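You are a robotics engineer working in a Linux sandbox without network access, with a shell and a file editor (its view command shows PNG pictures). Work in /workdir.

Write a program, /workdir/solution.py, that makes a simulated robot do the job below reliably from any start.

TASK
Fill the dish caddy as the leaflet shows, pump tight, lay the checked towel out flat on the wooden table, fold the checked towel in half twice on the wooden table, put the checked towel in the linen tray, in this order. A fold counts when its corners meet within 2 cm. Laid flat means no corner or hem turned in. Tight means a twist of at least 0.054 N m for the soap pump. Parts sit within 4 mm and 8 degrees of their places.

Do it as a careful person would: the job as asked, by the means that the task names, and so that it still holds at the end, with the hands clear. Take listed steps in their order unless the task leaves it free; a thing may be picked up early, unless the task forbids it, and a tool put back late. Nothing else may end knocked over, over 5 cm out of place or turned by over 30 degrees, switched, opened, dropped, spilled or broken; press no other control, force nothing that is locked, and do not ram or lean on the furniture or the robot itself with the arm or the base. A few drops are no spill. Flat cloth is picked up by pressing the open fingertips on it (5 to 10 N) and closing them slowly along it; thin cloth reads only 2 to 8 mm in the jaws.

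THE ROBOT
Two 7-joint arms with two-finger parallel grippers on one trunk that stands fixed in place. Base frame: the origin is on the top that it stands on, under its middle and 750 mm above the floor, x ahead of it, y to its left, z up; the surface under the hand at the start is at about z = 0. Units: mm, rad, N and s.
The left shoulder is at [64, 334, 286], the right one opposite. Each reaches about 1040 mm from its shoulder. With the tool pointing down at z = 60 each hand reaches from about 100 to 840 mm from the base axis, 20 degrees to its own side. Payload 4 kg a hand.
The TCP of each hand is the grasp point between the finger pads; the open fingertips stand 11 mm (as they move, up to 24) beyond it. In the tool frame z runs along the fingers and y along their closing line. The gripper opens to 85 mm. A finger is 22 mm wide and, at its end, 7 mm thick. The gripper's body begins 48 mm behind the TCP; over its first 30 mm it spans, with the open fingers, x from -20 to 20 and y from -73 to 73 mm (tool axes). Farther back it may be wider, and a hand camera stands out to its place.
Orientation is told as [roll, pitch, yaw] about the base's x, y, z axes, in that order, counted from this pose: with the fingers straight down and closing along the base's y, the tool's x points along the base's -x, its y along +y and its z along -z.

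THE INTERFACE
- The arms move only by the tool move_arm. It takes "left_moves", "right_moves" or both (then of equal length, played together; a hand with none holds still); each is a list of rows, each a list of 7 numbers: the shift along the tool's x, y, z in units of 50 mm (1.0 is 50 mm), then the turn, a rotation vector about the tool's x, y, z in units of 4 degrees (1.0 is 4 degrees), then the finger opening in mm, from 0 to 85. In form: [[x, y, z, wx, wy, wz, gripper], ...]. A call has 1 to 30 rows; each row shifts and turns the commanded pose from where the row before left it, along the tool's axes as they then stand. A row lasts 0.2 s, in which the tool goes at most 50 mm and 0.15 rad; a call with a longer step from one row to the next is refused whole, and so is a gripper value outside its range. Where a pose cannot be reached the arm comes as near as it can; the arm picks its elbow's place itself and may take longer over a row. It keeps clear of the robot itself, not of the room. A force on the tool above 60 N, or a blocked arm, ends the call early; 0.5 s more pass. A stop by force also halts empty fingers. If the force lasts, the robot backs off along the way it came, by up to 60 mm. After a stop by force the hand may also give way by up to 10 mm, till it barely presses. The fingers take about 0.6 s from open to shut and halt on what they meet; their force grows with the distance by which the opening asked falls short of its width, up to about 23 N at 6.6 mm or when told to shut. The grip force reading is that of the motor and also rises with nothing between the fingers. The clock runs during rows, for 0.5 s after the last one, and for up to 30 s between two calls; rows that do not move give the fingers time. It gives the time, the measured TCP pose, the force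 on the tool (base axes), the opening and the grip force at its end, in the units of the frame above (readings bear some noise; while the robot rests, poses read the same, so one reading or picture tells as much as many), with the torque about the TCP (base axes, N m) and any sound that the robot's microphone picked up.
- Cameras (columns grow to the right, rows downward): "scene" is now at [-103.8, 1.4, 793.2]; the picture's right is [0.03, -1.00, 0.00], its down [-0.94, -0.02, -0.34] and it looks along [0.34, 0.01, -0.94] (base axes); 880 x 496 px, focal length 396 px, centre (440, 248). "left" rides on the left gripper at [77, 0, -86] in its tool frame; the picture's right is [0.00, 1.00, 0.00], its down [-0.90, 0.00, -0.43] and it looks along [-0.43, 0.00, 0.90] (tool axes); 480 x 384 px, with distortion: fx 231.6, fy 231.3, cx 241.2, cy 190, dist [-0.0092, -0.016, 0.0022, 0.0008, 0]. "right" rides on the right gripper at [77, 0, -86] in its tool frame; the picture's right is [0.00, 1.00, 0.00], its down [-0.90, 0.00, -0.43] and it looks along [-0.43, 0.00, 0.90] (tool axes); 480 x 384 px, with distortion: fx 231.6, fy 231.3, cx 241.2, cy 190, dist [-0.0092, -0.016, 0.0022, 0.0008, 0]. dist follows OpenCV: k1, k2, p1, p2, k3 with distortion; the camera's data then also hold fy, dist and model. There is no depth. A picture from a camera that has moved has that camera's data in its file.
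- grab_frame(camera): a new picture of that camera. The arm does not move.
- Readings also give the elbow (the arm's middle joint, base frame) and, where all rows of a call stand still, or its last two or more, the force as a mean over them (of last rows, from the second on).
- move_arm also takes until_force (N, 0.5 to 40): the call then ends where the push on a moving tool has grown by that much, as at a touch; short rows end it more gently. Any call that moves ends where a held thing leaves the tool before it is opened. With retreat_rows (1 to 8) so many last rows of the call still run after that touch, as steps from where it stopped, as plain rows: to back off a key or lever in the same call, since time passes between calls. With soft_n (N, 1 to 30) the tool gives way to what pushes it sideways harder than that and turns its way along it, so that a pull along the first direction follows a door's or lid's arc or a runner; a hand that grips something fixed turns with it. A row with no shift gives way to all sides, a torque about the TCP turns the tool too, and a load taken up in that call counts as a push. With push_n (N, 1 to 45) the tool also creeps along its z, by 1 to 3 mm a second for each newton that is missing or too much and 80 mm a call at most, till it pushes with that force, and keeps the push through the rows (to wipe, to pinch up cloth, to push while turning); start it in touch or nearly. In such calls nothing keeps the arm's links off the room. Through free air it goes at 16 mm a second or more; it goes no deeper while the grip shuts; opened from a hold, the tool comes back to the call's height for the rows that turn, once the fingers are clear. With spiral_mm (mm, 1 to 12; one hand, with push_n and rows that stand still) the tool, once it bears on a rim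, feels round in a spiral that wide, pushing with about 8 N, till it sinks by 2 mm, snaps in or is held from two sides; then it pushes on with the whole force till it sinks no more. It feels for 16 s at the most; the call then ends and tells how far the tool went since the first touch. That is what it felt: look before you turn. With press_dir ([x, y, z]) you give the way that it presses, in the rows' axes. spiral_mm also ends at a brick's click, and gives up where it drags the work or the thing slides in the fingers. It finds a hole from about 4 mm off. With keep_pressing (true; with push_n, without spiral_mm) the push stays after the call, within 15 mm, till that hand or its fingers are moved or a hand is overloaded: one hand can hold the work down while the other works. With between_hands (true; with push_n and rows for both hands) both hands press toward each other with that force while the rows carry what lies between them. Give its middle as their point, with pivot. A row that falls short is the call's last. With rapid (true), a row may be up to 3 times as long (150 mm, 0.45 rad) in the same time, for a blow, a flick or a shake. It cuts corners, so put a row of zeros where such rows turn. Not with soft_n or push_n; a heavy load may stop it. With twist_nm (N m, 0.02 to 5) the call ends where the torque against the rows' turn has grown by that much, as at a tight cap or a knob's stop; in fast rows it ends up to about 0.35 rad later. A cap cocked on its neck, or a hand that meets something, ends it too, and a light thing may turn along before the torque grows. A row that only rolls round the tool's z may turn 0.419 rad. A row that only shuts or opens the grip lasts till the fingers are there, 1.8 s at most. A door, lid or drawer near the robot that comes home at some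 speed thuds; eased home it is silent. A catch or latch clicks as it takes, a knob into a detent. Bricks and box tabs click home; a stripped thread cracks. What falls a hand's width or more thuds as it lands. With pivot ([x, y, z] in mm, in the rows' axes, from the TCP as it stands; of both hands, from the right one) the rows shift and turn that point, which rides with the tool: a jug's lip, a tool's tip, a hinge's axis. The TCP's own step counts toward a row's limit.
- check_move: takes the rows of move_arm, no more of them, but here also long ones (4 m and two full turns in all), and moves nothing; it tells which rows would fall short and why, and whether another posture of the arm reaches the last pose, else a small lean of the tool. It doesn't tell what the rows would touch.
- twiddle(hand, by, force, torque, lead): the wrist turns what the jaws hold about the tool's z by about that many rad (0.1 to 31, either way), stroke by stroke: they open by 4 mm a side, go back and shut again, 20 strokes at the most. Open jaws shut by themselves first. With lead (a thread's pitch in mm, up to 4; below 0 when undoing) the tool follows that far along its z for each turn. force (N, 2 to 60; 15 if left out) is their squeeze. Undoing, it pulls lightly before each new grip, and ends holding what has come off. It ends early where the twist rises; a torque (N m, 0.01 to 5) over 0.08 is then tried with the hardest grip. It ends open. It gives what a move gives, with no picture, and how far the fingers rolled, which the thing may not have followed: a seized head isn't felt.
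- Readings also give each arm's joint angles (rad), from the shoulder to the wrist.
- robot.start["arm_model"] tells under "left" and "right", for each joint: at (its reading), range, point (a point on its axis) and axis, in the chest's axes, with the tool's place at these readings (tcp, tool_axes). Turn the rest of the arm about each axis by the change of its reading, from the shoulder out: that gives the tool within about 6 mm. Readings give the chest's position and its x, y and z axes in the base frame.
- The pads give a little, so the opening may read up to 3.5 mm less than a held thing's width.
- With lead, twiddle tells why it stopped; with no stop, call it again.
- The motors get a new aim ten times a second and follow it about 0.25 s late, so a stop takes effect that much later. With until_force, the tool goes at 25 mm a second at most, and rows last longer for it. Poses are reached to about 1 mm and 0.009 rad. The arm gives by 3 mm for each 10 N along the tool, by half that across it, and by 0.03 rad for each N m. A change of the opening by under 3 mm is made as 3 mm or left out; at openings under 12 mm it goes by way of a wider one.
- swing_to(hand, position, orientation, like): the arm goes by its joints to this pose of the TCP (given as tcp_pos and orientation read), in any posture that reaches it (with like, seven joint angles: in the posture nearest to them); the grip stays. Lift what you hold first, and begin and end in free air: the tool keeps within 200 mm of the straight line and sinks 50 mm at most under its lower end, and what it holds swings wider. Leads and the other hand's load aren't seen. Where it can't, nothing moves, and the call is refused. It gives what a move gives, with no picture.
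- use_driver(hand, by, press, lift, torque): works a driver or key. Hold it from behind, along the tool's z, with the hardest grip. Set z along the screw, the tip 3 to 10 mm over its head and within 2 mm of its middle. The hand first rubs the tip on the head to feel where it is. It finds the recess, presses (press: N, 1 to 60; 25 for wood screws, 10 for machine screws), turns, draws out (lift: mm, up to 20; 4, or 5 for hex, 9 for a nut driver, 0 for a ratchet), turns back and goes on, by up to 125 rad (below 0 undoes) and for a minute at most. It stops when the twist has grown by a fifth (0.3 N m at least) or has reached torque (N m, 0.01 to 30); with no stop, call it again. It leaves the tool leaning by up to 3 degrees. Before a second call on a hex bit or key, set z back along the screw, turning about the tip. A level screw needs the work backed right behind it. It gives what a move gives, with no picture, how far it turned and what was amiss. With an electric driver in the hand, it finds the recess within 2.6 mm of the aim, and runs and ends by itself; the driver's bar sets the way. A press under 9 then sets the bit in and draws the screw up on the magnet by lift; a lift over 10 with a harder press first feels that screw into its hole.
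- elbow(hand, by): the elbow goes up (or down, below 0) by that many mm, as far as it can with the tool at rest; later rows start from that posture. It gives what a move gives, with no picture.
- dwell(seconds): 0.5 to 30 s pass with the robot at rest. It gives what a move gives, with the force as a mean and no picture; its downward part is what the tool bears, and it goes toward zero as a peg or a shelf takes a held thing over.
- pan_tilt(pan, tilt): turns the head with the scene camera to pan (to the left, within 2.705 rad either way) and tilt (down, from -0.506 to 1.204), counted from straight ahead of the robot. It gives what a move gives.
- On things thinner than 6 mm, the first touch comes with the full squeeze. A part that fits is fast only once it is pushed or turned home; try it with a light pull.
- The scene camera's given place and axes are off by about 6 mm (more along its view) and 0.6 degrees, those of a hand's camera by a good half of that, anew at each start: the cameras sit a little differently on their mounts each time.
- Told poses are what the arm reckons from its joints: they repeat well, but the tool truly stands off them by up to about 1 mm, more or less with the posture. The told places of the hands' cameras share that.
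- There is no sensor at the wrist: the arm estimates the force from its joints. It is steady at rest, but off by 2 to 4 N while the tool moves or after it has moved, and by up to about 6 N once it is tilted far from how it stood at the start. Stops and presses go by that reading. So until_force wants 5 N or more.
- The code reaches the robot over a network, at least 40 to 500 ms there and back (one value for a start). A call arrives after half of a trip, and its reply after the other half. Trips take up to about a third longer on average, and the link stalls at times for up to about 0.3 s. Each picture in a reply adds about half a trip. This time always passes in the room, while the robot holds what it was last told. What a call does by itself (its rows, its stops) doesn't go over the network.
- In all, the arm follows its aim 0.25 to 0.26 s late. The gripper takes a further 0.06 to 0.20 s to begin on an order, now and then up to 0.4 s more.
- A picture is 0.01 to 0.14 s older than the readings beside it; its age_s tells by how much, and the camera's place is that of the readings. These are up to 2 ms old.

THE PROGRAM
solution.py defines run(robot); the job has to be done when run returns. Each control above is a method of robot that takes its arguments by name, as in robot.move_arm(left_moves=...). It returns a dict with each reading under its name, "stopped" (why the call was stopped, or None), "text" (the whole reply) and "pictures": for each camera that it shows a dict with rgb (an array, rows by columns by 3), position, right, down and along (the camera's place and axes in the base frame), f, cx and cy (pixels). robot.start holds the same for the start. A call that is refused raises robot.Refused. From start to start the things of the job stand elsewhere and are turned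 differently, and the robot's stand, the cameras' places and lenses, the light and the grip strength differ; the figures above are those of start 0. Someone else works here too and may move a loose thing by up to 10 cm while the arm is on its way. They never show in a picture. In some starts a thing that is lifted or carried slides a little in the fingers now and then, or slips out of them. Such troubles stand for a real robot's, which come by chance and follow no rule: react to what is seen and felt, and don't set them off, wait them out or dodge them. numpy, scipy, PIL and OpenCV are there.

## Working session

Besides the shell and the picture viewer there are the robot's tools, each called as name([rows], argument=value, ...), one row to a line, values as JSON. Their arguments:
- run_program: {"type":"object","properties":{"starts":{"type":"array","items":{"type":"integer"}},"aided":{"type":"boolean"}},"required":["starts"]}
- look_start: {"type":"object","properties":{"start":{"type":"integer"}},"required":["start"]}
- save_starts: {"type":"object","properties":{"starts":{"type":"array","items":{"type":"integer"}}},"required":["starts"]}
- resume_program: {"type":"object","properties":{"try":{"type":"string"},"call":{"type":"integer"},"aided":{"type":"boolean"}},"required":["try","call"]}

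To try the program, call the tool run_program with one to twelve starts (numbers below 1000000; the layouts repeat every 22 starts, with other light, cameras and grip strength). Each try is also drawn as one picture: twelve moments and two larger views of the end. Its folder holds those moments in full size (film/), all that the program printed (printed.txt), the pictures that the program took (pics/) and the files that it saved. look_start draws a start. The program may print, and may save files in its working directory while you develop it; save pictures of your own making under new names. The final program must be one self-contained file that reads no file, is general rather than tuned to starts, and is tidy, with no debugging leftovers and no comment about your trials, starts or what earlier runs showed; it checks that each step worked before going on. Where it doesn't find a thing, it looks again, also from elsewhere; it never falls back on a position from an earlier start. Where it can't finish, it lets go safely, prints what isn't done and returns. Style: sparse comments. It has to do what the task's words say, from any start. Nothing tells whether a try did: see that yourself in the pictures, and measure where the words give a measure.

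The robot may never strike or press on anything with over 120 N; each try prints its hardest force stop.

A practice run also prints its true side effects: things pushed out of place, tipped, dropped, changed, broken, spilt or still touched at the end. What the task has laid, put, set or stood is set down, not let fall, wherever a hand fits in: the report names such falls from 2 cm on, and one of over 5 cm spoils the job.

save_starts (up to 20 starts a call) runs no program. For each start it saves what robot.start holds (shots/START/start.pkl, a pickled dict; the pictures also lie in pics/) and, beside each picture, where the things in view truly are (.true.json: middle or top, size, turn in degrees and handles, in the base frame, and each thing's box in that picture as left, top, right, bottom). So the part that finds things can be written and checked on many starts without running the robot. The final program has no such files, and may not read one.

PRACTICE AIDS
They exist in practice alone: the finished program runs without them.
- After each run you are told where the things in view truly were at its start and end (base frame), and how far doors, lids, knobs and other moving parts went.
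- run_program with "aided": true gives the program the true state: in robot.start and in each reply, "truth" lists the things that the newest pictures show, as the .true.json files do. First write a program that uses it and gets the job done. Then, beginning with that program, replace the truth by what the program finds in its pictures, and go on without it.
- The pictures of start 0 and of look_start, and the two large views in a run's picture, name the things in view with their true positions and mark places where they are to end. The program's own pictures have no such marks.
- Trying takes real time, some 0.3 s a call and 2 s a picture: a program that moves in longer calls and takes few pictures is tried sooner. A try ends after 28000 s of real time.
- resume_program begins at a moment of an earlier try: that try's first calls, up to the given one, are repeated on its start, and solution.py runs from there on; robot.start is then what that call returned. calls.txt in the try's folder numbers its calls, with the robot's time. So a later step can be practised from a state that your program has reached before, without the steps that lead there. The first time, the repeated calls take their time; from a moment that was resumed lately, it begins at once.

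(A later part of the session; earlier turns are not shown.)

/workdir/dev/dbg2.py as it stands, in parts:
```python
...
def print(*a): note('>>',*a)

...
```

```bash
cd /workdir/dev; sed -n 331,700p towel.py; cat dbg.py dbg2.py run_full.py run_flat.py
```

```text
        rig.grip.update({hand: opening for hand in spots})
        rig.fly(hold.over_spots(80), 140)
        if cloth.has_moved(rig.look("scene")):
            raise Failed("the towel has been moved")
        return hold

    def take(self, cloth, spots, ahead=(), opening=38):
        hold = self.hover(cloth, spots, ahead, opening)
        self.misses += 1
        hold.pinch(opening, min(6 + 2 * self.misses, 12))
        self.misses = 0
        return hold

    def by_hands(self, pair):
        spots = dict(zip(HANDS, sorted(pair, key=lambda spot: -spot.point[1])))
        return spots if all(self.can_pinch(hand, spot.point) for hand, spot in spots.items()) else None

    def trail(self, hand):
        """Lifts the towel clear by one hand and lays it across the table, or in a heap if the tray is there."""
        rig, side, arm = self.rig, SIDE[hand], self.rig.arm[hand]
        self.folds, self.led, self.hangs = None, None, 0
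        rig.fly({hand: fingertips(arm, vec(400, rig.pos(hand)[1], 330), -side * 2.2)}, 280)
        start, end = {"left": (200, -240), "right": (-250, 195)}[hand] if self.tray.stands_at(self.aside) else (-200, -220)
        rig.move({hand: fingertips(arm, vec(460, self.middle + start, 545), -side * 2.2)}, ease=True)
        rig.move({hand: fingertips(arm, vec(310, self.middle + end, 21), -side * 2.2)}, step=40)
        self.last = rig.pos(hand)
        let_go(rig, [hand])

    def draw_out(self, cloth):
        """A first or fresh start: hangs the towel from a corner or a tip."""
        ways = [flat(a) for a in self.random.uniform(0, 2 * math.pi, 10)]
        away = cloth.centre if self.last is None else self.last
        tips = sorted(map(cloth.extremity, ways), key=lambda c: -norm(c.point - away))
        for tip in cloth.corners * (self.misses < 2) + tips + [Corner(cloth.centre, way) for way in ways]:
            point = cloth.footing(tip.point + 28 * tip.inward, heading(tip.inward), 4 * self.misses)
            for hand in HANDS[::1 if point[1] > 0 else -1]:
                if self.can_pinch(hand, point):
                    self.take(cloth, {hand: Spot(point, heading(tip.inward))}, opening=42)
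                    return self.trail(hand)
        raise Failed("the towel is out of reach")

    def by_ends(self, cloth, a, b):
        """How to go on with a hem or a diagonal, and the spots to hold it by."""
        whole, pair = a.hems and b.hems and norm(a.point - b.point) > LENGTH - 65, []
        for end, other in ((a, b), (b, a)):
            way = unit(other.point - end.point)
            if end.hems:
                along, across = sorted(end.hems, key=lambda hem: -hem @ way)
                point = end.point + 4 * min(self.misses, 2) * (along + across / 2)
                pair.append(Spot(point + INSET * along + 13 * across, heading(along) + math.pi / 2, along) if whole else
                            Spot(point + 20 * along + 30 * across, heading(along)))
            else:
                way = unit(end.inward + way)
                pair.append(Spot(cloth.footing(end.point + 28 * way, heading(way), 5 + 5 * self.misses), heading(way)))
        deeper = [spot._replace(point=spot.point + 35 * flat(spot.yaw)) for spot in pair]
        if whole:
            return self.lay_out, self.by_hands(pair)
        return self.spread, next(filter(None, map(self.by_hands, itertools.product(*zip(pair, deeper)))), None)

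    def lanes(self, y):
        return [(vec(x, y, 0), ABREAST) for x in (self.brink, 250)]

    def draw_in(self, hold, x):
        """Hangs the cloth beyond the table's edge and draws it back over the edge, so that it trails flat."""
        y, out = hold.centre[1], self.brink + 50
        hold.carry([vec(out, y, hold.centre[2]), vec(out, y, 66), vec(out - 110, y, 31), vec(x, y, 21)], step=25)

    def spread(self, cloth, spots):
        """Opens the towel further, from any two places."""
        hold = self.take(cloth, spots, self.lanes(self.middle - 20))
        self.landed = False
        hold.half -= 5
        hold.carry([at_height(hold.centre, 180)], step=45)
        hold.carry([vec(450, self.middle - 20, 310)], ABREAST)
        hold.stretch()
        self.draw_in(hold, self.brink - 240)
        while hold.centre[0] > 215:
            over = self.see().edge[:, 0].max() - (self.brink - 22)
            if over < 4:
                break
            hold.carry([hold.centre - (min(over + 5, 40), 0, 0)], step=20)
        hold.carry([at_height(hold.centre, 9)])
        self.led = [self.rig.pos(hand) for hand in HANDS]
        let_go(self.rig, HANDS)

    def lay_out(self, cloth, spots):
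        """Hangs the towel from both corners of a long hem and lays it down, that hem leading as it did."""
        hold = self.take(cloth, spots, self.lanes(self.middle), opening=36)
        way = np.sign((hold.centre - cloth.centre) @ flat(hold.bearing - ABREAST))
        drop, half = BREADTH - 15, LENGTH / 2 - INSET - 16
        end = self.brink - 22 - BREADTH / 2 + way * (BREADTH / 2 - 13)
        hold.carry([at_height(hold.centre, 150)], step=45)
        hold.half = max(half, hold.half)
        hold.carry([vec(380, self.middle, drop + 30)], ABREAST)
        if way > 0:
            path = (-drop - 35, drop + 30), (-drop - 35, drop), (-drop, drop - 12), (-30, 28), (0, 7)
        else:
            path = (drop + 80, drop + 30), (drop + 80, 120), (170, 105), (30, 28), (0, 7)
        hold.carry([vec(end + x, self.middle, z) for x, z in path], step=22)
        self.led, self.landed = None, way > 0
        hold.smooth_out()

    def smooth(self, cloth, hem, opposite):
        """Presses on both corners of a hem and draws them to where the opposite hem wants them."""
        hem = sorted(hem, key=lambda p: -p[1])
        along = unit(opposite[0] - opposite[1]) * np.sign((opposite[0] - opposite[1])[1])
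        out = np.cross(along, UP) * np.sign(np.cross(along, UP) @ (hem[0] - opposite[0]))
        middle = np.mean(opposite, 0) + (BREADTH + 3) * out
        pulls = {hand: sum(way * max(way @ (middle - p) + more, 0)
                           for way, more in ((out, 0), (SIDE[hand] * along, LENGTH / 2 + 4)))
                 for hand, p in zip(HANDS, hem)}
        spots = {hand: Spot(p - 9 * SIDE[hand] * along - 11 * out, heading(along), pulls[hand])
                 for hand, p in zip(HANDS, hem)}
        note('pulls', *pulls.values())
        hold = self.hover(cloth, spots, (), 14)
        hold.press(14, 7)
        hold.stroke([14] * 10, np.linspace(0.1, 1, 10), 7)
        lift_off(self.rig, HANDS)

    def skim(self, cloth, corner):
        """One hand holds the cloth down while the other skims outward over a corner, which turns back a flap."""
        rig, way = self.rig, unit(np.sign(corner - cloth.centre) * (1, 1, 0))
        hand, other = HANDS[::1 if way[1] > 0 else -1]
        yaw = heading(way) + math.pi / 2
        hold = self.hover(cloth, {hand: Spot(corner - 75 * way, yaw), other: Spot(corner - 290 * way, yaw)}, (), 14)
        rig.move(hold.over_spots(9), step=25)
        rig.trace({other: [rig.pose(other)] * 6}, push_n=8, keep_pressing=True)
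        for reach in (-75, -30, 15):
            p, R = fingertips(rig.arm[hand], at_height(corner + reach * way, 3.5), hold.twist[hand] + hold.bearing)
            rig.move({hand: (p + UP * (11 * abs(R[2, 0]) + 14 * abs(R[2, 1])), R)}, step=10)
        lift_off(rig, HANDS)

    def repeats(self, *ends):
        """Whether these are just the places that the towel was last spread by."""
        return bool(self.led) and all(not end.hems and min(norm((end.point - p)[:2]) for p in self.led) < 85 for end in ends)

    def open_up(self, cloth):
        """One move toward a towel that lies flat."""
        ring, options = cloth.rectangle(SIZES[0], (45, 65), (18, 18), 25), []
        if ring is not None:
            tips, blunt = cloth.reaches(ring)
            near, far = sorted(([0, 1], [2, 3]), key=lambda hem: ring[hem, 0].sum())
            unrolled = sides(ring).min() > BREADTH - 22
            worse, better = sorted((near, far), key=lambda hem: norm(tips[hem[0]] - tips[hem[1]]))
            flaws = [i for i in (far + near if unrolled else far) if blunt[i]]
            note('tips', tips[:, :2].round().tolist(), blunt, sides(tips) - np.tile(SIZES[0], 2))
            roomy = ring[:, 0].min() > 135 and all(self.tray.from_rim(p) > 30 for p in ring)
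            if self.touches < 3 and roomy and (flaws or unrolled):
                self.touches += 1
                if flaws and (self.touches != 2 or not unrolled):
                    return self.skim(cloth, ring[flaws[self.touches // 2 % len(flaws)]])
                return self.smooth(cloth, tips[worse], tips[better])
            if self.landed and (any(blunt[near]) or not unrolled):
                # That hem curls under as it lands: spreading by the other one turns the towel over.
                options = [self.by_ends(cloth, *(Corner(p, cloth.centre - p) for p in ring[far]))]
        self.touches, self.hangs = 0, self.hangs + 1
        hull = cloth.edge[spatial.ConvexHull(cloth.edge[:, :2]).vertices]
        widest = max(itertools.combinations(hull, 2), key=lambda pair: norm(pair[0] - pair[1]))
        spans = [(corner, cloth.tip_at(cloth.farthest(corner.point))) for corner in cloth.corners]
        spans = sorted(spans, key=lambda pair: -norm(pair[0].point - pair[1].point)) + [[*map(cloth.tip_at, widest)]]
        pairs = cloth.long_hems() + [(a, b) for a, b in spans if norm(a.point - b.point) > (360 if a.hems else 400)]
        options += [self.by_ends(cloth, *pair) for pair in pairs if not self.repeats(*pair)]
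        options = [option for option in options if option[1]]
        if not options or self.hangs > (6 if cloth.area < 0.7 * LENGTH * BREADTH else 11):
            return self.draw_out(cloth)
        go_on, spots = options[self.misses // 2 % len(options)]
        return go_on(cloth, spots)

    def fold_once(self, cloth, ring):
        """Lifts the cloth by the middle of its long hems, so that its halves hang together, and lays it down.

        The ends are drawn in over the table's edge first: a curled corner would else land turned under.
        """
        tips, along = cloth.reaches(ring)[0], unit(ring[0] - ring[1])
        near, far = sorted((ring[hem].mean(0) + along * (along @ (tips - ring)[hem].mean(0))
                            for hem in ([0, 1], [2, 3])), key=lambda p: p[0])
        way, origin = unit(far - near), vec(self.brink, self.middle, 0)
        spots = {"left": Spot(far - 20 * way, heading(way)), "right": Spot(near + 20 * way, heading(way))}
        hold = self.take(cloth, spots, [(origin + place, math.radians(bearing)) for *place, bearing in FIRST_FOLD])
        self.folds = 1
        hold.half += 1
        # A slight twist while the halves still lie takes the shear out of the weave, and lets the upper half fall short.
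        square = hold.bearing + wrap(heading(along + unit(ring[3] - ring[2])) - ABREAST - hold.bearing, math.pi)
        note('skew %.3f turn %.3f' % (SKEW, square + SKEW - hold.bearing))
        hold.carry([hold.centre] * 3, square + SKEW)
        hold.carry([at_height(hold.centre, 270)], step=25)
        for bearing, stops in itertools.groupby(FIRST_FOLD, key=lambda stop: stop[3]):
            hold.carry([origin + stop[:3] for stop in stops], math.radians(bearing), step=18)
        let_go(self.rig, HANDS)

    def far_side(self, ring, pick=max):
        """The ends, left one first, of the side that is to be taken at the table's edge."""
        pairs = (ring[1:3], ring[[3, 0]]) if self.folds == 1 else (ring[:2], ring[2:])
        return sorted(pick(pairs, key=lambda side: side[0][0] + side[1][0]), key=lambda p: -p[1])

    def overhangs(self, ends):
        return all(abs(p[0] - self.brink - FLANK - OVERHANG[self.folds]) < 5 for p in ends) and abs(ends[0][1] + ends[1][1]) < 30

    def push_out(self, cloth, ends):
        """Slides the folded cloth till one side stands out over the table's edge."""
        along = unit(ends[0] - ends[1])
        spots = {hand: Spot(p - 70 * np.cross(along, UP) - 38 * SIDE[hand] * along, heading(along) - ABREAST)
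                 for hand, p in zip(HANDS, ends)}
        goal = vec(self.brink + FLANK + OVERHANG[self.folds] - 70, 0, 0)
        hold = self.hover(cloth, spots, [(goal, ABREAST)], 14)
        hold.press(14, 8, 4 + 5 * self.folds)
        hold.slide(goal, ABREAST, 8)
        lift_off(self.rig, HANDS)

    def take_side(self, cloth, ends, ahead=()):
        inset = 19 + 9 * (self.misses % 3)
        spots = {hand: Spot(vec(self.brink, p[1] - inset * SIDE[hand], 0), ABREAST) for hand, p in zip(HANDS, ends)}
        hold = self.hover(cloth, spots, ahead, OPEN)
        self.misses += 1
        hold.scoop(self.brink + FLANK)
        self.misses = 0
        return hold

    def fold_again(self, cloth, ring):
        """Turns the side that stands out over onto the opposite one."""
        ends, goals = self.far_side(ring), self.far_side(ring, min)
        hold = self.take_side(cloth, ends, [(np.mean(goals, 0), ABREAST)])
        self.folds = 2
        flap = np.mean(ends, 0)[0] - self.brink - FLANK + 27
        way, bearing = unit(np.mean(goals, 0) - np.mean(ends, 0)), heading(goals[0] - goals[1])
        end = at_height(np.mean(goals, 0), 0) - flap * way
        hold.carry([end - 150 * way + 135 * UP], bearing, step=15)
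        hold.carry([end - back * way + z * UP for back, z in ((120, 125), (15, 32), (0, 18))], step=15)
        hold.wipe_off(way)

    def stow(self, cloth, ends, tray):
        """Takes the folded towel by its crease and draws it in over the tray's rim, which keeps its layers even."""
        bearing = heading(-tray.R[:, 0]) % (2 * math.pi)
        hold = self.take_side(cloth, ends, [(tray.p, bearing)])
        hold.carry([vec(self.brink - 80, 0, 196)], step=20)
        hold.carry([tray.world(vec(0, PATH[0][0], 196))], bearing, step=20)
        hold.carry([tray.world(vec(0, y, z)) for y, z in PATH], step=15)
        let_go(self.rig, HANDS, 26)

    def recover(self, why):
        """Gets both hands free; a towel that one hand still holds is laid down first."""
        rig = self.rig
        print(f"towel: {why}")
        holding = [hand for hand in HANDS if rig.grip[hand] == 0 and rig.width(hand) > 1 and
                   (rig.pos(hand)[2] > 75 or rig.pos(hand)[0] > self.brink - 150)]
        free = [hand for hand in HANDS if hand not in holding[:1]]
        with contextlib.suppress(Failed):
            let_go(rig, free)
            self.park(free)
            for hand in holding[:1]:
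                self.trail(hand)
        with contextlib.suppress(Failed):
            if any(rig.grip[hand] == 0 for hand in HANDS):
                let_go(rig, HANDS)

    def outline(self, cloth):
        """The ring of corners if the towel lies flat, or as the last fold should have left it."""
        if self.folds:
            ring = cloth.rectangle(SIZES[self.folds], (22, 13), EXCESS[self.folds], 11)
            loose = [] if ring is None else sorted(ring, key=lambda p: p[1] if self.folds == 1 else p[0])[:2]
            note('loose flaws', [p for p in loose if not cloth.corner_near(p, 13)], cloth.reaches(ring)[1] if loose else '')
            if ring is not None and all(cloth.corner_near(p, 13) for p in loose):
                return ring
        ring, self.folds = cloth.rectangle(SIZES[0], (25, 18), EXCESS[0], 12), None
        if ring is not None:
            tips, blunt = cloth.reaches(ring)
            slack = np.tile(SIZES[0], 2) - sides(tips)
            note('slack', slack, blunt)
            if not blunt.any() and slack.max() < 11 + 2 * self.touches:
                self.folds = 0
        return ring

    def advance(self):
        """Looks how things lie and does the step that is next. Returns whether all is done."""
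        tray = self.tray
        self.park()
        cloth = self.see(tray.find())
        if self.folds == 2 and cloth.lies_folded_in(tray.seen):
            if tray.stands_at(tray.home):
                return True
            return tray.slide(tray.home)
        ring = self.outline(cloth)
        ends = self.far_side(ring) if self.folds else None
        ready = self.folds and self.overhangs(ends)
        place = Thing(TRAY, (370, ends[0][1] + 135, 0)) if ready and self.folds == 2 else self.aside
        if not tray.stands_at(place):
            return self.draw_out(cloth) if tray.is_hindered(cloth, place) else tray.slide(place)
        if self.folds is None:
            return self.open_up(cloth)
        if self.folds == 0:
            return self.fold_once(cloth, ring)
        if not ready:
            return self.push_out(cloth, ends)
        return self.fold_again(cloth, ring) if self.folds == 1 else self.stow(cloth, ends, tray.seen)

    def undone(self):
        return list(STAGES[0 if self.folds is None else self.folds + 1:])

    def put_away(self):
        self.rig.call("pan_tilt", pan=0, tilt=1.1)
        for _ in range(ROUNDS):
            try:
                if self.brink is None:
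                    self.park()
                    self.tray.true_scene_camera()
                    self.find_brink()
                if self.advance():
                    return
            except Failed as why:
                self.recover(why)
        raise Failed("the towel could not be put away")


def spy(cls,name,show):
    f=getattr(cls,name)
    def g(self,*a,**k):
        r=f(self,*a,**k)
        try: show(self,a,k,r)
        except Exception as e: note('spy',name,repr(e))
        return r
    setattr(cls,name,g)
np.set_printoptions(precision=1,suppress=True,linewidth=200)
def T(t): return 'None' if t is None else f'{t.p} t{math.degrees(t.tilt()):.0f} s{t.score:.2f}'
LOG=open('log.txt','w')
def note(*a): LOG.write(' '.join(map(str,a))+'\n'); LOG.flush()
N=[0]
def _call(s,a,k,r):
    N[0]+=1
    if k.get('until_force')==11 and r: note('  MET',s.pos('right'),s.force('right'),r[:20])
    if a[0]=='twiddle' and (r or s.now['strokes']>1): note('  tw',s.now['fingers rolled'],s.now['strokes'],s.pos('right'),r)
    opts={x:(round(v,2) if isinstance(v,float) else v) for x,v in k.items() if 'moves' not in x and x not in ('press_dir','like','position','orientation')}
    if a[0]!='twiddle' and (r or (opts and 'twist_nm' not in opts and 'push_n' not in opts and 'pan' not in opts)) and not ('until_force' in k and (not r or 'as was asked' in r)) and not (a[0]=='elbow' and k['by']<80):
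        hs=[h for h in HANDS if h+'_moves' in k or k.get('hand')==h]
        extra=[l[:160] for l in s.now['text'].split('\n') if (':' not in l[:32] or 'sound' in l) and 'joints allow' not in l]
        note('  #%d t%.0f'%(N[0],s.now['t']),a[0],opts,*[f"{h[0]}{s.pos(h)} F{s.force(h)} w{s.width(h)}/{s.now[h+'_grip_force']}" for h in hs],(r or '').replace('the force on the tool changed by as much as was asked; the commanded pose now lies on the','TOUCH')[:110],*extra)
spy(Rig,'call',_call)
_c=Rig.call
def _cc(s,*a,**k):
    try: return _c(s,*a,**k)
    except Failed as e:
        N[0]+=1; note('  #%d'%N[0],'STOP',str(e)[:40],[s.width(h) for h in HANDS]); raise
Rig.call=_cc
spy(Rig,'look',lambda s,a,k,r:N.__setitem__(0,N[0]+1))
if 'Caddy' in globals():
    spy(Caddy,'find_station',lambda s,a,k,r:note('station',T(s.station),s.rig.offset['right']))
    spy(Caddy,'search',lambda s,a,k,r:note('found',a[0].name,T(r)))
    spy(Caddy,'take',lambda s,a,k,r:note('took #%d'%N[0],a[0].name,'w',s.rig.width('right'),s.rig.now['right_grip_force'],'held',r.p,rotvec(r.R)*57.3))
    spy(Caddy,'align',lambda s,a,k,r:note('align #%d'%N[0],r.p-a[1].p,rotvec(r.R@a[1].R.T)*57.3,'seat',s.seat(a[0]).p,'el',s.rig.now['right_elbow'][2],'UNSEEN'*(r is a[1])))
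    spy(Caddy,'lower',lambda s,a,k,r:note('lower %.1f'%r,s.rig.pos('right')))
    spy(Caddy,'inspect',lambda s,a,k,r:note('inspect #%d'%N[0],a[0].name,r,T(s.things[a[0].name]),s.things[a[0].name].p-s.seat(a[0]).p,'yaw %.0f'%math.degrees(heading(s.things[a[0].name].R[:,0])),'caddy',s.caddy.p,'%.1f'%math.degrees(heading(s.caddy.R[:,0]))))
    spy(Caddy,'holding',lambda s,a,k,r:r or note('EMPTY',s.rig.width('right'),s.rig.grip['right'],s.rig.now['right_grip_force']))

def tw(rig,tag):
    r=rig.robot.grab_frame(camera='scene'); N[0]+=1
    for t in r.get('truth',[]):
        if t['name']=='checked towel':
            c=np.array(t['own_corners']);note(tag,'#%d t%.0f'%(N[0],rig.now['t']),c.astype(int).tolist(),'open',t['lies_open'],'top',t['top_z'],np.linalg.norm(c-np.roll(c,1,0),axis=1).round().astype(int)); return t
_look=Rig.look
def look(s,camera):
    pass
    g=s.robot.grab_frame
    def keep(**k):
        s.last=g(**k); return s.last
    s.robot.grab_frame=keep
    try: return _look(s,camera)
    finally: s.robot.grab_frame=g
try: Rig.look=look
except Exception: pass
def tru(rig,name):
    return next((t for t in getattr(rig,'last',{}).get('truth',[]) if t['name']==name),None)
def _see(s,a,k,r):
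    t=tru(s.rig,'checked towel'); more=[]
    if t:
        c=np.array(t['own_corners']); g=[round(norm(c[i]-c[j])) for i,j in itertools.combinations(range(4),2) if norm(c[i]-c[j])<70]
        more=['TRUE',c.astype(int).tolist(),t['lies_open'],t['top_z'],*(['GAPS',g] if g else [])]
    note('see #%d t%.0f'%(N[0],s.rig.now['t']),'a%.2f'%(r.area/LENGTH/BREADTH),[c.point[:2].round().astype(int).tolist() for c in r.corners],*more)
spy(Towel,'see',_see)
def enter(cls,name,show):
    f=getattr(cls,name)
    def g(self,*a,**k):
        show(self,a,k); return f(self,*a,**k)
    setattr(cls,name,g)
for n in ('spread','lay_out','draw_out','smooth','skim','fold_once','push_out','fold_again','stow'): enter(Towel,n,lambda s,a,k,n=n:note('>>',n,'#%d'%N[0]))
_pinch=Hold.pinch
def pinch(s,*a):
    try: return _pinch(s,*a)
    finally: PLOG and note('pinch #%d'%N[0],*[f"{h[0]}{p.point[:2].round()} y{math.degrees(s.twist[h]+s.bearing):.0f} w{s.rig.width(h)}/{s.rig.now[h+'_grip_force']}" for h,p in s.spots.items()])
Hold.pinch=pinch
spy(Hold,'stretch',lambda s,a,k,r:note('stretched %.0f'%(2*s.half+10)))
spy(Towel,'find_brink',lambda s,a,k,r:note('brink',s.brink))
enter(Tray,'slide',lambda s,a,k:note('>> slide #%d'%N[0],s.seen.p,'%.1f s%.2f'%(math.degrees(heading(s.seen.R[:,1])),s.seen.score),*([tru(s.rig,'linen tray')[x] for x in ('centre','yaw')] if tru(s.rig,'linen tray') else ()),'->',a[0].p))
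spy(Tray,'true_scene_camera',lambda s,a,k,r:note('scene',s.rig.offset['scene'],'right',s.rig.offset['right']))
def print(*a): note('>>',*a)

_move=Rig.move
def move(s,goals,*a,**k):
    try: return _move(s,goals,*a,**k)
    except Failed as e:
        if 'fell short' in str(e): note('  SHORT #%d'%N[0],*[f'{h[0]} goal{p} at{s.pos(h)} dR{norm(rotvec(s.axes(h).T@R)):.2f} q{s.joints(h)}' for h,(p,R) in goals.items()],[l[:150] for l in s.now['text'].split('\n') if ':' not in l[:32]])
        raise
Rig.move=move

_hm=Cloth.has_moved
Cloth.has_moved=lambda s,v:(note('chk #%d'%N[0]),_hm(s,v))[1]

_stroke=Hold.stroke
def stroke(s,w,*a):
    f0=[s.rig.force(h)[2] for h in s.spots]
    try: return _stroke(s,w,*a)
    finally:
        if VERB: note('   stroke',np.array(f0),'->',np.array([s.rig.force(h)[2] for h in s.spots]),'z',np.array([s.rig.pos(h)[2] for h in s.spots]),'w',[s.rig.width(h) for h in s.spots])
Hold.stroke=stroke
VERB=0; PLOG=1
def offs(rig,tag=''):
    """corner offsets about their mean: u toward the free edge, v along the crease"""
    rig.look('scene'); t=tru(rig,'checked towel')
    if not t: return
    c=np.array(t['own_corners']); m=c.mean(0)
    d=(m-np.array(t['centre']))[:2]; k=int(abs(d[0])>abs(d[1])); u=np.eye(3)[k]*np.sign(d[k]); v=np.eye(3)[1-k]*np.sign(d[1-k])
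    o=np.argsort(c[:,2],kind='stable'); gap=max(norm(a-b) for a,b in itertools.combinations(c,2))
    note('OFFS',tag,'u',((c-m)@u).round().astype(int),'v',((c-m)@v).round().astype(int),'z',c[:,2].astype(int),'max %.0f'%gap,'top',t['top_z'])

def cor(rig):
    rig.look('scene'); t=tru(rig,'checked towel'); return np.array(t['own_corners'] if t else [0])
_run=run
def run(robot):
    global ROUNDS,SKEW
    ROUNDS=36
    SKEW=(0.015,0.03,0.045)[int(robot.start['pictures']['scene']['rgb'].sum())%3]
    _run(robot)
spy(Caddy,'fill',lambda s,a,k,r:note('CADDY done #%d t%.0f'%(N[0],s.rig.now['t'])))
def run(robot):
    global ROUNDS
    ROUNDS=30
    rig=Rig(robot); rig.fly({'left':(vec(380,300,300),down(-1.57))},300)
    caddy=Caddy(rig); caddy.find_station()
    towel=Towel(rig,caddy.station.p[1]+515)
    try: towel.put_away(); print('DONE')
    except Failed as why: print('FAILED',why)
```

```bash
cd /workdir; cat dev/t31.py; python3 dev/t31.py 101; grep -H skew runs/101*/log.txt; cat dev/sum.py
```

```text
# first fold: aim error along the hems against the offsets of the layers
import sys,glob,re,numpy as np
np.set_printoptions(precision=1,suppress=True)
for d in sorted(sum([glob.glob(f'/workdir/runs/{r}*') for r in sys.argv[1:]],[])):
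    st=0
    for l in open(d+'/log.txt'):
        m=re.search(r'TRUE (\[\[.*?\]\])',l)
        if m:
            C=np.array(eval(m[1]),float)
            if st==2:
                if np.linalg.norm(C[i[0][0]]-C[i[0][1]])<60:
                    o=[C[b]-C[a] for a,b in i]; print(d.split('/')[-1],'aim near,far',np.array(E),'-y half minus +y half: near',o[0],'far',o[1],'shear %.0f'%sh,Y)
                st=0
        if l.startswith('>> fold_once'): st=1; F=C
        if l.startswith('pinch') and st==1:
            H=re.findall(r'\[ *(-?\d+)\. +(-?\d+)\.\]',l); far,near=[np.array(h,float) for h in H]; Y=re.findall(r'y(-?\d+) w([\d.]+)',l)
            o=np.argsort(F[:,0]); i=[sorted(p,key=lambda k:-F[k,1]) for p in (o[:2],o[2:])]
            M=[F[p,:2].mean(0) for p in i]; u=(F[i[0][0]]-F[i[0][1]]+F[i[1][0]]-F[i[1][1]])[:2]; u/=np.linalg.norm(u); sh=(M[1]-M[0])@u
            E=[(near-(M[0]+(M[1]-M[0])*20/330))@u,(far-(M[1]+(M[0]-M[1])*20/330))@u]; st=2
101_start1 aim near,far [ 0.1 -1.2] -y half minus +y half: near [11. -3.  3.] far [9. 1. 2.] shear -8 [('178', '2.4'), ('178', '2.4')]
101_start1 aim near,far [-3.7 -1.8] -y half minus +y half: near [11. -6. 16.] far [3. 3. 1.] shear 1 [('181', '2.4'), ('181', '2.4')]
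101_start15 aim near,far [-1.5 -0.1] -y half minus +y half: near [ 4. -5.  1.] far [-1. -2.  1.] shear 3 [('183', '2.5'), ('183', '2.5')]
101_start15 aim near,far [-3.8 -1.6] -y half minus +y half: near [-5.  3. 16.] far [0. 2. 2.] shear 3 [('181', '2.5'), ('181', '2.5')]
101_start17 aim near,far [-1.   0.9] -y half minus +y half: near [13. -3. 15.] far [ 7. -3.  0.] shear -7 [('179', '2.4'), ('179', '2.0')]
101_start2 aim near,far [0.3 3.2] -y half minus +y half: near [ 5. -3.  2.] far [ 3. -2.  5.] shear -3 [('183', '2.4'), ('183', '2.4')]
101_start2 aim near,far [4.4 1. ] -y half minus +y half: near [-1. -7.  5.] far [-3. -2.  5.] shear 2 [('174', '2.4'), ('174', '2.4')]
101_start2 aim near,far [-1.2  0.9] -y half minus +y half: near [-1. -1.  3.] far [-4. -3.  4.] shear 1 [('181', '2.4'), ('181', '2.4')]
runs/101_start1/log.txt:skew 0.015 turn 0.044
runs/101_start1/log.txt:skew 0.015 turn 0.009
runs/101_start15/log.txt:skew 0.015 turn 0.003
runs/101_start15/log.txt:skew 0.015 turn -0.007
runs/101_start17/log.txt:skew 0.030 turn 0.055
runs/101_start18/log.txt:skew 0.030 turn 0.043
runs/101_start2/log.txt:skew 0.030 turn 0.020
runs/101_start2/log.txt:skew 0.030 turn 0.038
runs/101_start2/log.txt:skew 0.030 turn 0.023
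import sys,glob,re,numpy as np,itertools
for d in sorted(sum([glob.glob(f'/workdir/runs/{r}*') for r in sys.argv[1:]],[])):
    print('==',d.split('/')[-1]); st='';out=[];prev=''
    for l in open(d+'/log.txt'):
        l=l.strip()
        if l.startswith('see'):
            m=re.match(r'see #(\d+) t(\d+) a([\d.]+) (\[.*?\])( TRUE (\[\[.*?\]\]) ([\d.]+) ([\d.]+))?( GAPS.*)?$',l)
            n=len(eval(m[4])); st=f'a{m[3][1:] if m[3][0]=="0" else m[3]} c{n}'; a=float(m[3]); C=np.array(eval(m[6])) if m[6] else None; t=m[2]; rect=''
            if C is not None:
                D=sorted(round(float(np.linalg.norm(a-b))) for a,b in itertools.combinations(C,2))
                if a>.93: st+=f' d{D[0]-330},{D[1]-330},{D[2]-495},{D[3]-495} z{C[:,2].max()}'
                elif D[5]<90 or D[1]<45 and a>.45:
                    m0=C.mean(0) if D[5]<90 else None
                    st+=f' G{D[5]} x{(C-m0)[:,0].round().astype(int).tolist()} y{(C-m0)[:,1].round().astype(int).tolist()} z{C[:,2].tolist()}' if D[5]<90 else f' G{D[0]},{D[1]} {C.tolist()}'
        elif l.startswith('rect'): rect=' R'+','.join(str(round(float(x))) for x in re.findall(r'-?\d+\.\d*',l.split(')')[1]))
        elif l.startswith('loose') and 'array' in l: st+=' LOOSE'
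        elif re.match(r'>> \w+ #',l):
            w=l.split(); out.append(f"{w[1]}{w[2]}"+('' if w[1]=='slide' else f"({st.replace(', ',',')}{rect if 'G' in st or ' d' in st else ''})"))
        elif l.startswith('>>'): out.append('!'+l[3:].replace('towel: ','').replace('; the commanded pose is now the measured one','')[:70]+(f' t{t} ({st.replace(", ",",")})' if 'DONE' in l or 'FAILED' in l else ''))
        elif l.startswith('SHORT'): out.append(l[:110])
    print(' '.join(out))
```

```bash
cd /workdir; python3 dev/sum.py 101; ls runs | tail -40
```

```text
== 101_start1
!sponge: the sponge is not between the fingers slide#249 draw_out#259(a.23 c0) spread#275(a.35 c1) lay_out#293(a.50 c3) !the fingers missed the cloth lay_out#307(a.51 c4) fold_once#324(a1.00 c4 d-8,1,-10,-4 z9 R-10,-1,-3,8,4) push_out#343(a.51 c4 G9,12 [[201,-87,1],[536,-86,1],[545,-85,3],[212,-90,4]] R9,-1,8,-2,3) fold_again#358(a.51 c4 G11,12 [[247,-104,1],[580,-116,1],[590,-114,4],[258,-107,4]] R12,-5,10,-2,3) draw_out#377(a.27 c3 G27 x[-10,14,-5,1] y[0,3,1,-3] z[1,14,3,2] LOOSE R-2,19,0,10,3) draw_out#393(a.19 c2) draw_out#409(a.21 c1 G75 x[-20,44,-22,-2] y[-18,22,1,-5] z[1,11,6,1]) spread#425(a.42 c2) spread#447(a.59 c2) !stopped in row 11 (right hand): the held thing left the tool spread#467(a.39 c0) spread#487(a.55 c2) spread#509(a.40 c1) spread#529(a.47 c2) lay_out#551(a.85 c4) skim#568(a.99 c3 d-59,-1,-40,-10 z5 R-6,2,-6,-1,9) skim#582(a.92 c3) spread#594(a.55 c2) !the fingers missed the cloth draw_out#608(a.57 c1) spread#624(a.31 c1) !stopped in row 15 (right hand): the held thing left the tool spread#644(a.30 c0) spread#662(a.38 c1) spread#687(a.84 c1) lay_out#712(a.91 c4) lay_out#729(a.90 c3) fold_once#746(a1.01 c3 d-4,2,-12,-3 z12 R-4,-2,1,8,12) spread#765(a.52 c3 G4,20 [[195,-75,1],[530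,-89,1],[533,-86,2],[206,-81,17]] LOOSE R11,1,8,-2,4) draw_out#783(a.28 c1) !stopped in row 15 (right hand): the held thing left the tool draw_out#797(a.24 c1) !stopped in row 7 (left hand): the held thing left the tool draw_out#810(a.22 c0) draw_out#826(a.25 c0) spread#842(a.31 c2) spread#862(a.52 c2) !Stopped: the towel could not be put away. !Not done: laying the towel flat, its first fold, its second fold, putt
== 101_start12
slide#234 draw_out#244(a.24 c0) spread#261(a.31 c0) spread#279(a.35 c2)
== 101_start14
!drip cup: the drip cup is not between the fingers slide#278 draw_out#288(a.22 c0) spread#304(a.32 c1) spread#322(a.46 c2)
== 101_start15
slide#361 draw_out#371(a.24 c1) spread#387(a.34 c2) !stopped in row 8 (left hand): the held thing left the tool spread#407(a.36 c2) lay_out#425(a.52 c3) smooth#444(a.96 c3 d-11,-7,-32,1 z1 R-2,2,-24,-14,13) fold_once#454(a1.02 c4 d0,0,-1,-1 z2 R-5,9,1,1,5) push_out#473(a.51 c4 G2,6 [[204,-88,2],[535,-89,2],[536,-87,1],[200,-83,1]] R7,-2,8,-3,3) push_out#488(a.51 c4 G2,6 [[257,-112,2],[588,-122,-1],[589,-120,-2],[253,-107,1]] R9,-3,-3,-3,5) push_out#501(a.50 c4 G3,6 [[260,-109,2],[588,-122,-4],[590,-121,-6],[256,-104,1]] R6,-2,-12,-2,3) spread#518(a.48 c4 G3,6 [[264,-101,2],[590,-124,-6],[591,-123,-9],[261,-96,1]] R-1,-1,-26,-1,3) !the towel is not in sight draw_out#536(a.23 c2) spread#552(a.39 c0) lay_out#574(a.74 c2) smooth#591(a1.00 c4 d-8,-1,-13,-11 z16 R-6,5,-3,-4,8) fold_once#601(a1.01 c4 d0,3,-14,-1 z16 R-9,4,3,2,6) push_out#620(a.51 c4 G3,17 [[208,-86,1],[537,-89,1],[537,-87,3],[203,-83,17]] R4,0,8,-2,3) fold_again#634(a.50 c4 G5,16 [[260,-112,1],[590,-122,-6],[589,-121,-1],[259,-111,17]] R0,-2,2,-2,4) push_out#655(a.26 c4 G13 x[4,2,-6,2] y[0,2,4,-5] z[1,7,7,3] R-2,6,1,3,3) slide#668 stow#678(a.26 c4 G12 x[4,2,-6,1] y[-1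,1,4,-5] z[1,7,6,3] R-4,10,0,4,3) slide#701 !The caddy is filled, and the towel lies folded in the linen tray.
== 101_start16
slide#251 draw_out#261(a.26 c0) spread#277(a.26 c2) spread#295(a.45 c3)
== 101_start17
draw_out#237(a.23 c0) slide#253 draw_out#263(a.12 c0) spread#279(a.26 c1) lay_out#299(a.67 c2) skim#316(a.99 c2 d-18,-1,-27,-24 z1 R-4,11,-6,-12,9) smooth#328(a1.02 c3 d-8,-1,-17,-9 z1 R4,6,-5,1,6) skim#338(a1.01 c3 d-10,1,-20,-11 z1 R5,4,-7,2,5) spread#350(a1.02 c3 d-8,1,-21,-10 z1 R5,4,-6,2,6) !the fingers missed the cloth skim#364(a1.00 c2 d-20,0,-18,-14 z7 R7,5,-11,-5,5) smooth#376(a1.01 c3 d-14,0,-18,-12 z7 R7,4,-9,-1,4) skim#386(a1.01 c3 d-13,2,-20,-10 z6 R5,4,-9,1,4) spread#399(a1.01 c3 d-12,2,-21,-8 z6 R4,6,-6,1,3) !the fingers missed the cloth skim#413(a.99 c2 d-30,-1,-19,-16 z21 R5,10,-13,-10,5) smooth#425(a1.00 c2 d-21,-1,-19,-16 z20 R7,8,-10,-6,5) skim#435(a1.00 c2 d-21,1,-21,-15 z19 R6,9,-11,-5,5) spread#448(a1.01 c3 d-14,2,-23,-8 z10 R2,11,-6,-3,4) !the fingers missed the cloth skim#462(a.99 c3 d-15,-10,-34,0 z7 R-14,3,1,-2,6) spread#474(a.64 c2) draw_out#494(a.51 c2) !the fingers missed the cloth draw_out#511(a.52 c1) spread#528(a.37 c1) spread#550(a.54 c2) spread#574(a.41 c1) lay_out#594(a.46 c3) fold_once#611(a.99 c4 d-11,-5,-12,-6 z8 R-5,0,-7,-4,7) push_out#630(a.51 c4 G8,20 [[208,-86,16],[536,-85,1],[529,-82,1],[195,-83,1]] R8,-7,7,-2,3) spread#646(a.50 c3 G7,21 [[261,-104,16],[588,-121,1],[582,-118,1],[247,-100,1]] LOOSE R14,-3,-2,-7,5) !the fingers missed the cloth spread#660(a.48 c3 G15,16 [[259,-92,12],[589,-106,1],[579,-119,1],[249,-90,1]]) !the fingers missed the cloth draw_out#674(a.47 c3 G14,16 [[264,-81,11],[589,-98,1],[583,-113,3],[256,-86,1]]) spread#690(a.38 c0) spread#712(a.57 c3) !the fingers missed the cloth spread#726(a.56 c3)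 lay_out#748(a.74 c3) !the fingers missed the cloth lay_out#764(a.70 c3) lay_out#784(a.98 c4 d-16,4,-13,-9 z6 R-11,3,-7,-6,8) !Stopped: the towel could not be put away. !Not done: laying the towel flat, its first fold, its second fold, putt
== 101_start18
slide#265 draw_out#275(a.24 c0) spread#291(a.30 c0) lay_out#309(a.52 c3) fold_once#326(a1.00 c4 d-2,0,-12,-5 z8 R-8,2,-3,0,5)
== 101_start2
!drip cup: stopped in row 2 (right hand): the held thing left the tool slide#266 draw_out#276(a.22 c1) spread#292(a.31 c1) spread#310(a.36 c1) lay_out#334(a.83 c3) lay_out#351(a.98 c4 d-13,0,-92,-5 z6 R15,6,-36,-4,11) lay_out#368(a.97 c3 d-35,-4,-63,-8 z5 R13,4,-28,-7,14) smooth#385(a.96 c3 d-10,-5,-80,-8 z18 R-12,8,-45,3,12) smooth#395(a.96 c2 d-8,-3,-71,-13 z15 R-23,8,-33,0,12) skim#405(a.96 c2 d-10,-1,-68,-13 z14 R-23,8,-32,0,11) fold_once#418(a1.02 c4 d-1,1,-13,-9 z14 R-2,4,2,2,3) push_out#437(a.52 c4 G6,6 [[198,-88,1],[536,-81,1],[539,-83,6],[203,-91,3]] R8,2,15,0,2) fold_again#451(a.52 c4 G4,6 [[248,-113,1],[585,-116,0],[587,-119,2],[253,-116,3]] R14,-1,6,2,2) draw_out#472(a.27 c3 G24 x[-5,11,-4,-1] y[-2,6,4,-8] z[1,17,4,4] LOOSE R4,10,2,9,3) draw_out#488(a.23 c2) !the fingers missed the cloth draw_out#504(a.23 c2) draw_out#523(a.21 c2) draw_out#539(a.18 c0 G74 x[5,-31,26,0] y[-14,-14,31,-3] z[1,1,16,1]) draw_out#555(a.23 c1) spread#571(a.38 c0) spread#593(a.76 c2) fold_once#619(a1.01 c4 d-5,-2,-22,-3 z12 R-1,-4,0,6,4) push_out#638(a.52 c4 G6,9 [[538,-84,1],[206,-82,12],[205,-89,17],[535,-86,6]] R7,1,10,-2,3) spread#651(a.51 c3 G9,9 [[588,-120,-4],[258,-108,12],[257,-115,17],[586,-122,5]] LOOSE R7,-2,8,1,2) !the fingers missed the cloth spread#665(a.49 c4 G5,21 [[586,-113,-7],[262,-92,12],[260,-96,15],[583,-117,13]]) spread#690(a.77 c2) lay_out#714(a.87 c3) spread#731(a.96 c2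 d-13,-10,-55,-1 z4 R7,-5,-34,-6,10) !the fingers missed the cloth spread#745(a.94 c3 d-15,-8,-46,1 z13 R9,-23,-39,6,10) lay_out#767(a.83 c3) smooth#784(a.99 c2 d-15,-6,-20,-4 z12 R4,4,-21,2,8) fold_once#794(a1.02 c4 d-3,1,-5,-2 z7 R0,7,-3,4,6) push_out#813(a.52 c4 G3,6 [[540,-84,2],[205,-85,9],[204,-86,12],[536,-87,6]] R8,2,7,-2,3) fold_again#831(a.51 c4 G3,9 [[590,-120,-4],[256,-114,9],[255,-115,12],[587,-123,4]] R6,-2,7,0,3) draw_out#850(a.27 c3 G16 x[6,-5,-5,3] y[2,0,0,-2] z[19,7,11,10] LOOSE R1,7,4,8,4) draw_out#866(a.18 c0) !Stopped: the towel could not be put away. !Not done: laying the towel flat, its first fold, its second fold, putt
== 101_start20
!drip cup: stopped in row 2 (right hand): the held thing left the tool slide#270 draw_out#280(a.23 c0) spread#297(a.29 c1) lay_out#315(a.52 c2)
== 101_start21
!sponge: the sponge was not found !sponge: the sponge was not found !sponge: the sponge was not found !sponge: the sponge was not found !sponge: the sponge was not found !sponge: the sponge was not found !Stopped: the sponge could not be put in its place. !Not done: the sponge in its place, the flask in its place, the pump in
== 101_start6
!flask: the flask is not where it was !pump: the fingers met something on the way to the pump
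== 101_start9
!sponge: the sponge was not found !sponge: the sponge was not found !sponge: the sponge was not found !sponge: the sponge was not found !sponge: the sponge was not found
085_start3
086_start3
087_start3
088_start3
089_start0
089_start21
089_start3
089_start5
089_start7
089_start8
090_start5
091_start5
092_start5
093_start5
094_start5
095_start7
096_start7
097_start7
098_start7
099_start1
099_start10
099_start12
099_start2
099_start4
099_start6
099_start7
099_start9
100_start7
101_start1
101_start12
101_start14
101_start15
101_start16
101_start17
101_start18
101_start2
101_start20
101_start21
101_start6
101_start9
```

```bash
cd /workdir; cat > dev/t33.py <<'E'
# corner heights of flat states, with the last action and whether the corner was in the fingers
import sys,glob,re,numpy as np
for d in sorted(sum([glob.glob(f'/workdir/runs/{r}*') for r in sys.argv[1:]],[])):
    act='';n=0;out=[]
    for l in open(d+'/log.txt'):
        if re.match(r'>> \w+ #',l): act=l.split()[1]; n+=1
        m=re.match(r'see #(\d+) t(\d+) a([\d.]+) .*TRUE (\[\[.*?\]\])',l)
        if m and float(m[3])>.93:
            C=np.array(eval(m[4]))
            if out and out[-1][0]==n: continue
            nm=[('F' if c[0]>C[:,0].mean() else 'N')+('L' if c[1]>C[:,1].mean() else 'R') for c in C]
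            out.append((n,f"{n}:{act[:4]}#{m[1]}["+' '.join(f'{a}{c[2]}' for a,c in zip(nm,C))+']'))
    print(d.split('/')[-1],*[o[1] for o in out])
E
python3 dev/t33.py 089 099 101; sed -n 1,400p runs/101_start15/calls.txt | awk 'NR>368 && NR<460' | cut -c1-90 | head -95
```

```text
089_start0 6:lay_#123[FR1 NR2 NL1 FL2] 7:smoo#133[FR1 NR2 NL1 FL2]
089_start21 4:spre#95[NR9 FR1 FL1 NL7] 5:skim#108[NR9 FR1 FL1 NL3] 6:skim#121[NR8 FR1 FL1 NL3] 7:skim#134[NR7 FR1 FL1 NL3] 11:lay_#219[NL1 FL4 FR1 NR2]
089_start3 4:lay_#91[FR11 NR3 NL1 FL1] 22:lay_#377[FL1 NL1 NR9 FR1] 23:skim#389[FL-1 NL1 NR10 FR-28]
089_start5 6:lay_#135[NL1 FL1 FR1 NR1]
089_start7 10:lay_#205[NL4 FL2 FR3 NR1] 11:skim#218[NL3 FL2 FR3 NR1] 12:skim#230[NL2 FL2 FR3 NR1] 18:lay_#308[NL1 FL6 FR4 NR1] 19:lay_#327[NL1 FL4 FR6 NR1] 20:skim#339[NL2 FL7 FR6 NR1] 21:skim#351[NL2 FL7 FR6 NR1] 22:skim#363[NL2 FL7 FR6 NR1]
089_start8 5:lay_#116[NL8 FL1 FR1 NR1] 6:skim#128[NL1 FL1 FR1 NR1]
099_start1 5:lay_#108[NL9 FL6 FR1 NR1] 17:lay_#320[FR1 NR1 NL2 FL1] 23:lay_#451[NL1 FL1 FR8 NR1] 24:smoo#462[NL2 FL1 FR3 NR1]
099_start10 16:spre#320[NR17 FR1 FL1 NL1] 17:skim#332[NR16 FR1 FL1 NL1] 18:smoo#345[NR16 FR1 FL1 NL1] 19:skim#356[NR16 FR1 FL1 NL1] 20:lay_#375[NR16 FR1 FL1 NL1] 21:skim#391[NR16 FR1 FL1 NL1] 22:smoo#401[NR6 FR1 FL1 NL1] 23:skim#413[NR6 FR1 FL1 NL1]
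099_start12 16:lay_#290[NR1 FR1 FL3 NL17] 17:lay_#307[NR1 FR1 FL2 NL8] 18:smoo#317[NR1 FR1 FL3 NL9] 19:smoo#328[NR1 FR1 FL1 NL10] 20:smoo#338[NR1 FR1 FL2 NL9] 26:lay_#449[FL6 NL1 NR1 FR1] 27:lay_#466[FL8 NL1 NR1 FR2]
099_start2 7:lay_#144[NR9 FR1 FL1 NL1] 8:smoo#156[NR9 FR1 FL1 NL1]
099_start4 14:lay_#294[NR6 FR1 FL1 NL10] 16:lay_#322[NR6 FR2 FL1 NL12] 18:lay_#351[NR6 FR1 FL1 NL12]
099_start6 8:lay_#173[FR1 NR2 NL7 FL1] 9:skim#186[FR1 NR2 NL7 FL1] 19:spre#365[NR6 FR1 FL1 NL6] 20:smoo#379[NR6 FR1 FL1 NL2]
099_start7 5:lay_#114[NL20 FL1 FR3 NR1] 6:smoo#124[NL1 FL1 FR3 NR1]
099_start9 7:lay_#151[FR1 NR1 NL1 FL1] 16:lay_#315[NL7 FL1 FR2 NR1]
101_start1 5:lay_#324[NL1 FL9 FR2 NR1] 18:lay_#568[FL5 NL1 NR2 FR3] 28:lay_#746[NL5 FL7 FR1 NR12]
101_start12
101_start14
101_start15 5:lay_#444[NR1 FR1 FL1 NL1] 6:smoo#454[NR1 FR1 FL2 NL1] 14:lay_#591[NL1 FL1 FR1 NR16] 15:smoo#601[NL1 FL1 FR1 NR16]
101_start16
101_start17 5:lay_#316[FL1 NL1 NR1 FR1] 6:skim#328[FL1 NL1 NR1 FR1] 7:smoo#338[FL1 NL1 NR1 FR1] 8:skim#350[FL1 NL1 NR1 FR1] 9:spre#364[FL5 NL1 NR1 FR7] 10:skim#376[FL2 NL1 NR1 FR7] 11:smoo#386[FL1 NL1 NR1 FR6] 12:skim#399[FL1 NL1 NR1 FR6] 13:spre#413[FL21 NL1 NR1 FR3] 14:skim#425[FL20 NL1 NR1 FR3] 15:smoo#435[FL19 NL1 NR2 FR3] 16:skim#448[FL10 NL1 NR2 FR3] 17:spre#462[FL7 NL1 NR2 FR3] 25:lay_#611[NR8 FR1 FL3 NL4] 35:lay_#784[NL1 FL6 FR2 NR1]
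101_start18 4:lay_#326[NL8 FL3 FR1 NR1]
101_start2 5:lay_#351[NL6 FL1 FR1 NR1] 6:lay_#368[NL5 FL1 FR1 NR1] 7:lay_#385[NL1 FL18 FR12 NR1] 8:smoo#395[NL1 FL15 FR9 NR1] 9:smoo#405[NL1 FL14 FR8 NR1] 10:skim#418[NL1 FL14 FR3 NR1] 21:spre#619[FL12 NL1 NR3 FR1] 27:lay_#731[NL1 FL4 FR1 NR1] 28:spre#745[NL1 FL8 FR13 NR1] 30:lay_#784[FL12 NL1 NR8 FR5] 31:smoo#794[FL4 NL1 NR7 FR4]
101_start20
101_start21
101_start6
101_start9
369 642.7 s move_arm
370 645.7 s move_arm
371 646.0 s grab_frame
372 648.6 s move_arm
373 649.6 s move_arm
374 649.9 s grab_frame
375 651.4 s move_arm
376 653.4 s move_arm
377 661.4 s move_arm
378 663.5 s move_arm
379 665.6 s move_arm
380 668.0 s move_arm
381 670.8 s move_arm
382 675.5 s move_arm
383 677.4 s move_arm
384 678.8 s move_arm
385 679.8 s move_arm
386 684.5 s move_arm
387 685.0 s grab_frame
388 688.8 s move_arm
389 689.7 s move_arm
390 690.0 s grab_frame
391 692.3 s move_arm
392 694.3 s move_arm
393 702.1 s move_arm
394 704.0 s move_arm
395 705.7 s move_arm
396 707.9 s move_arm
397 710.1 s move_arm
398 712.1 s move_arm
399 714.3 s move_arm
400 716.0 s move_arm
```

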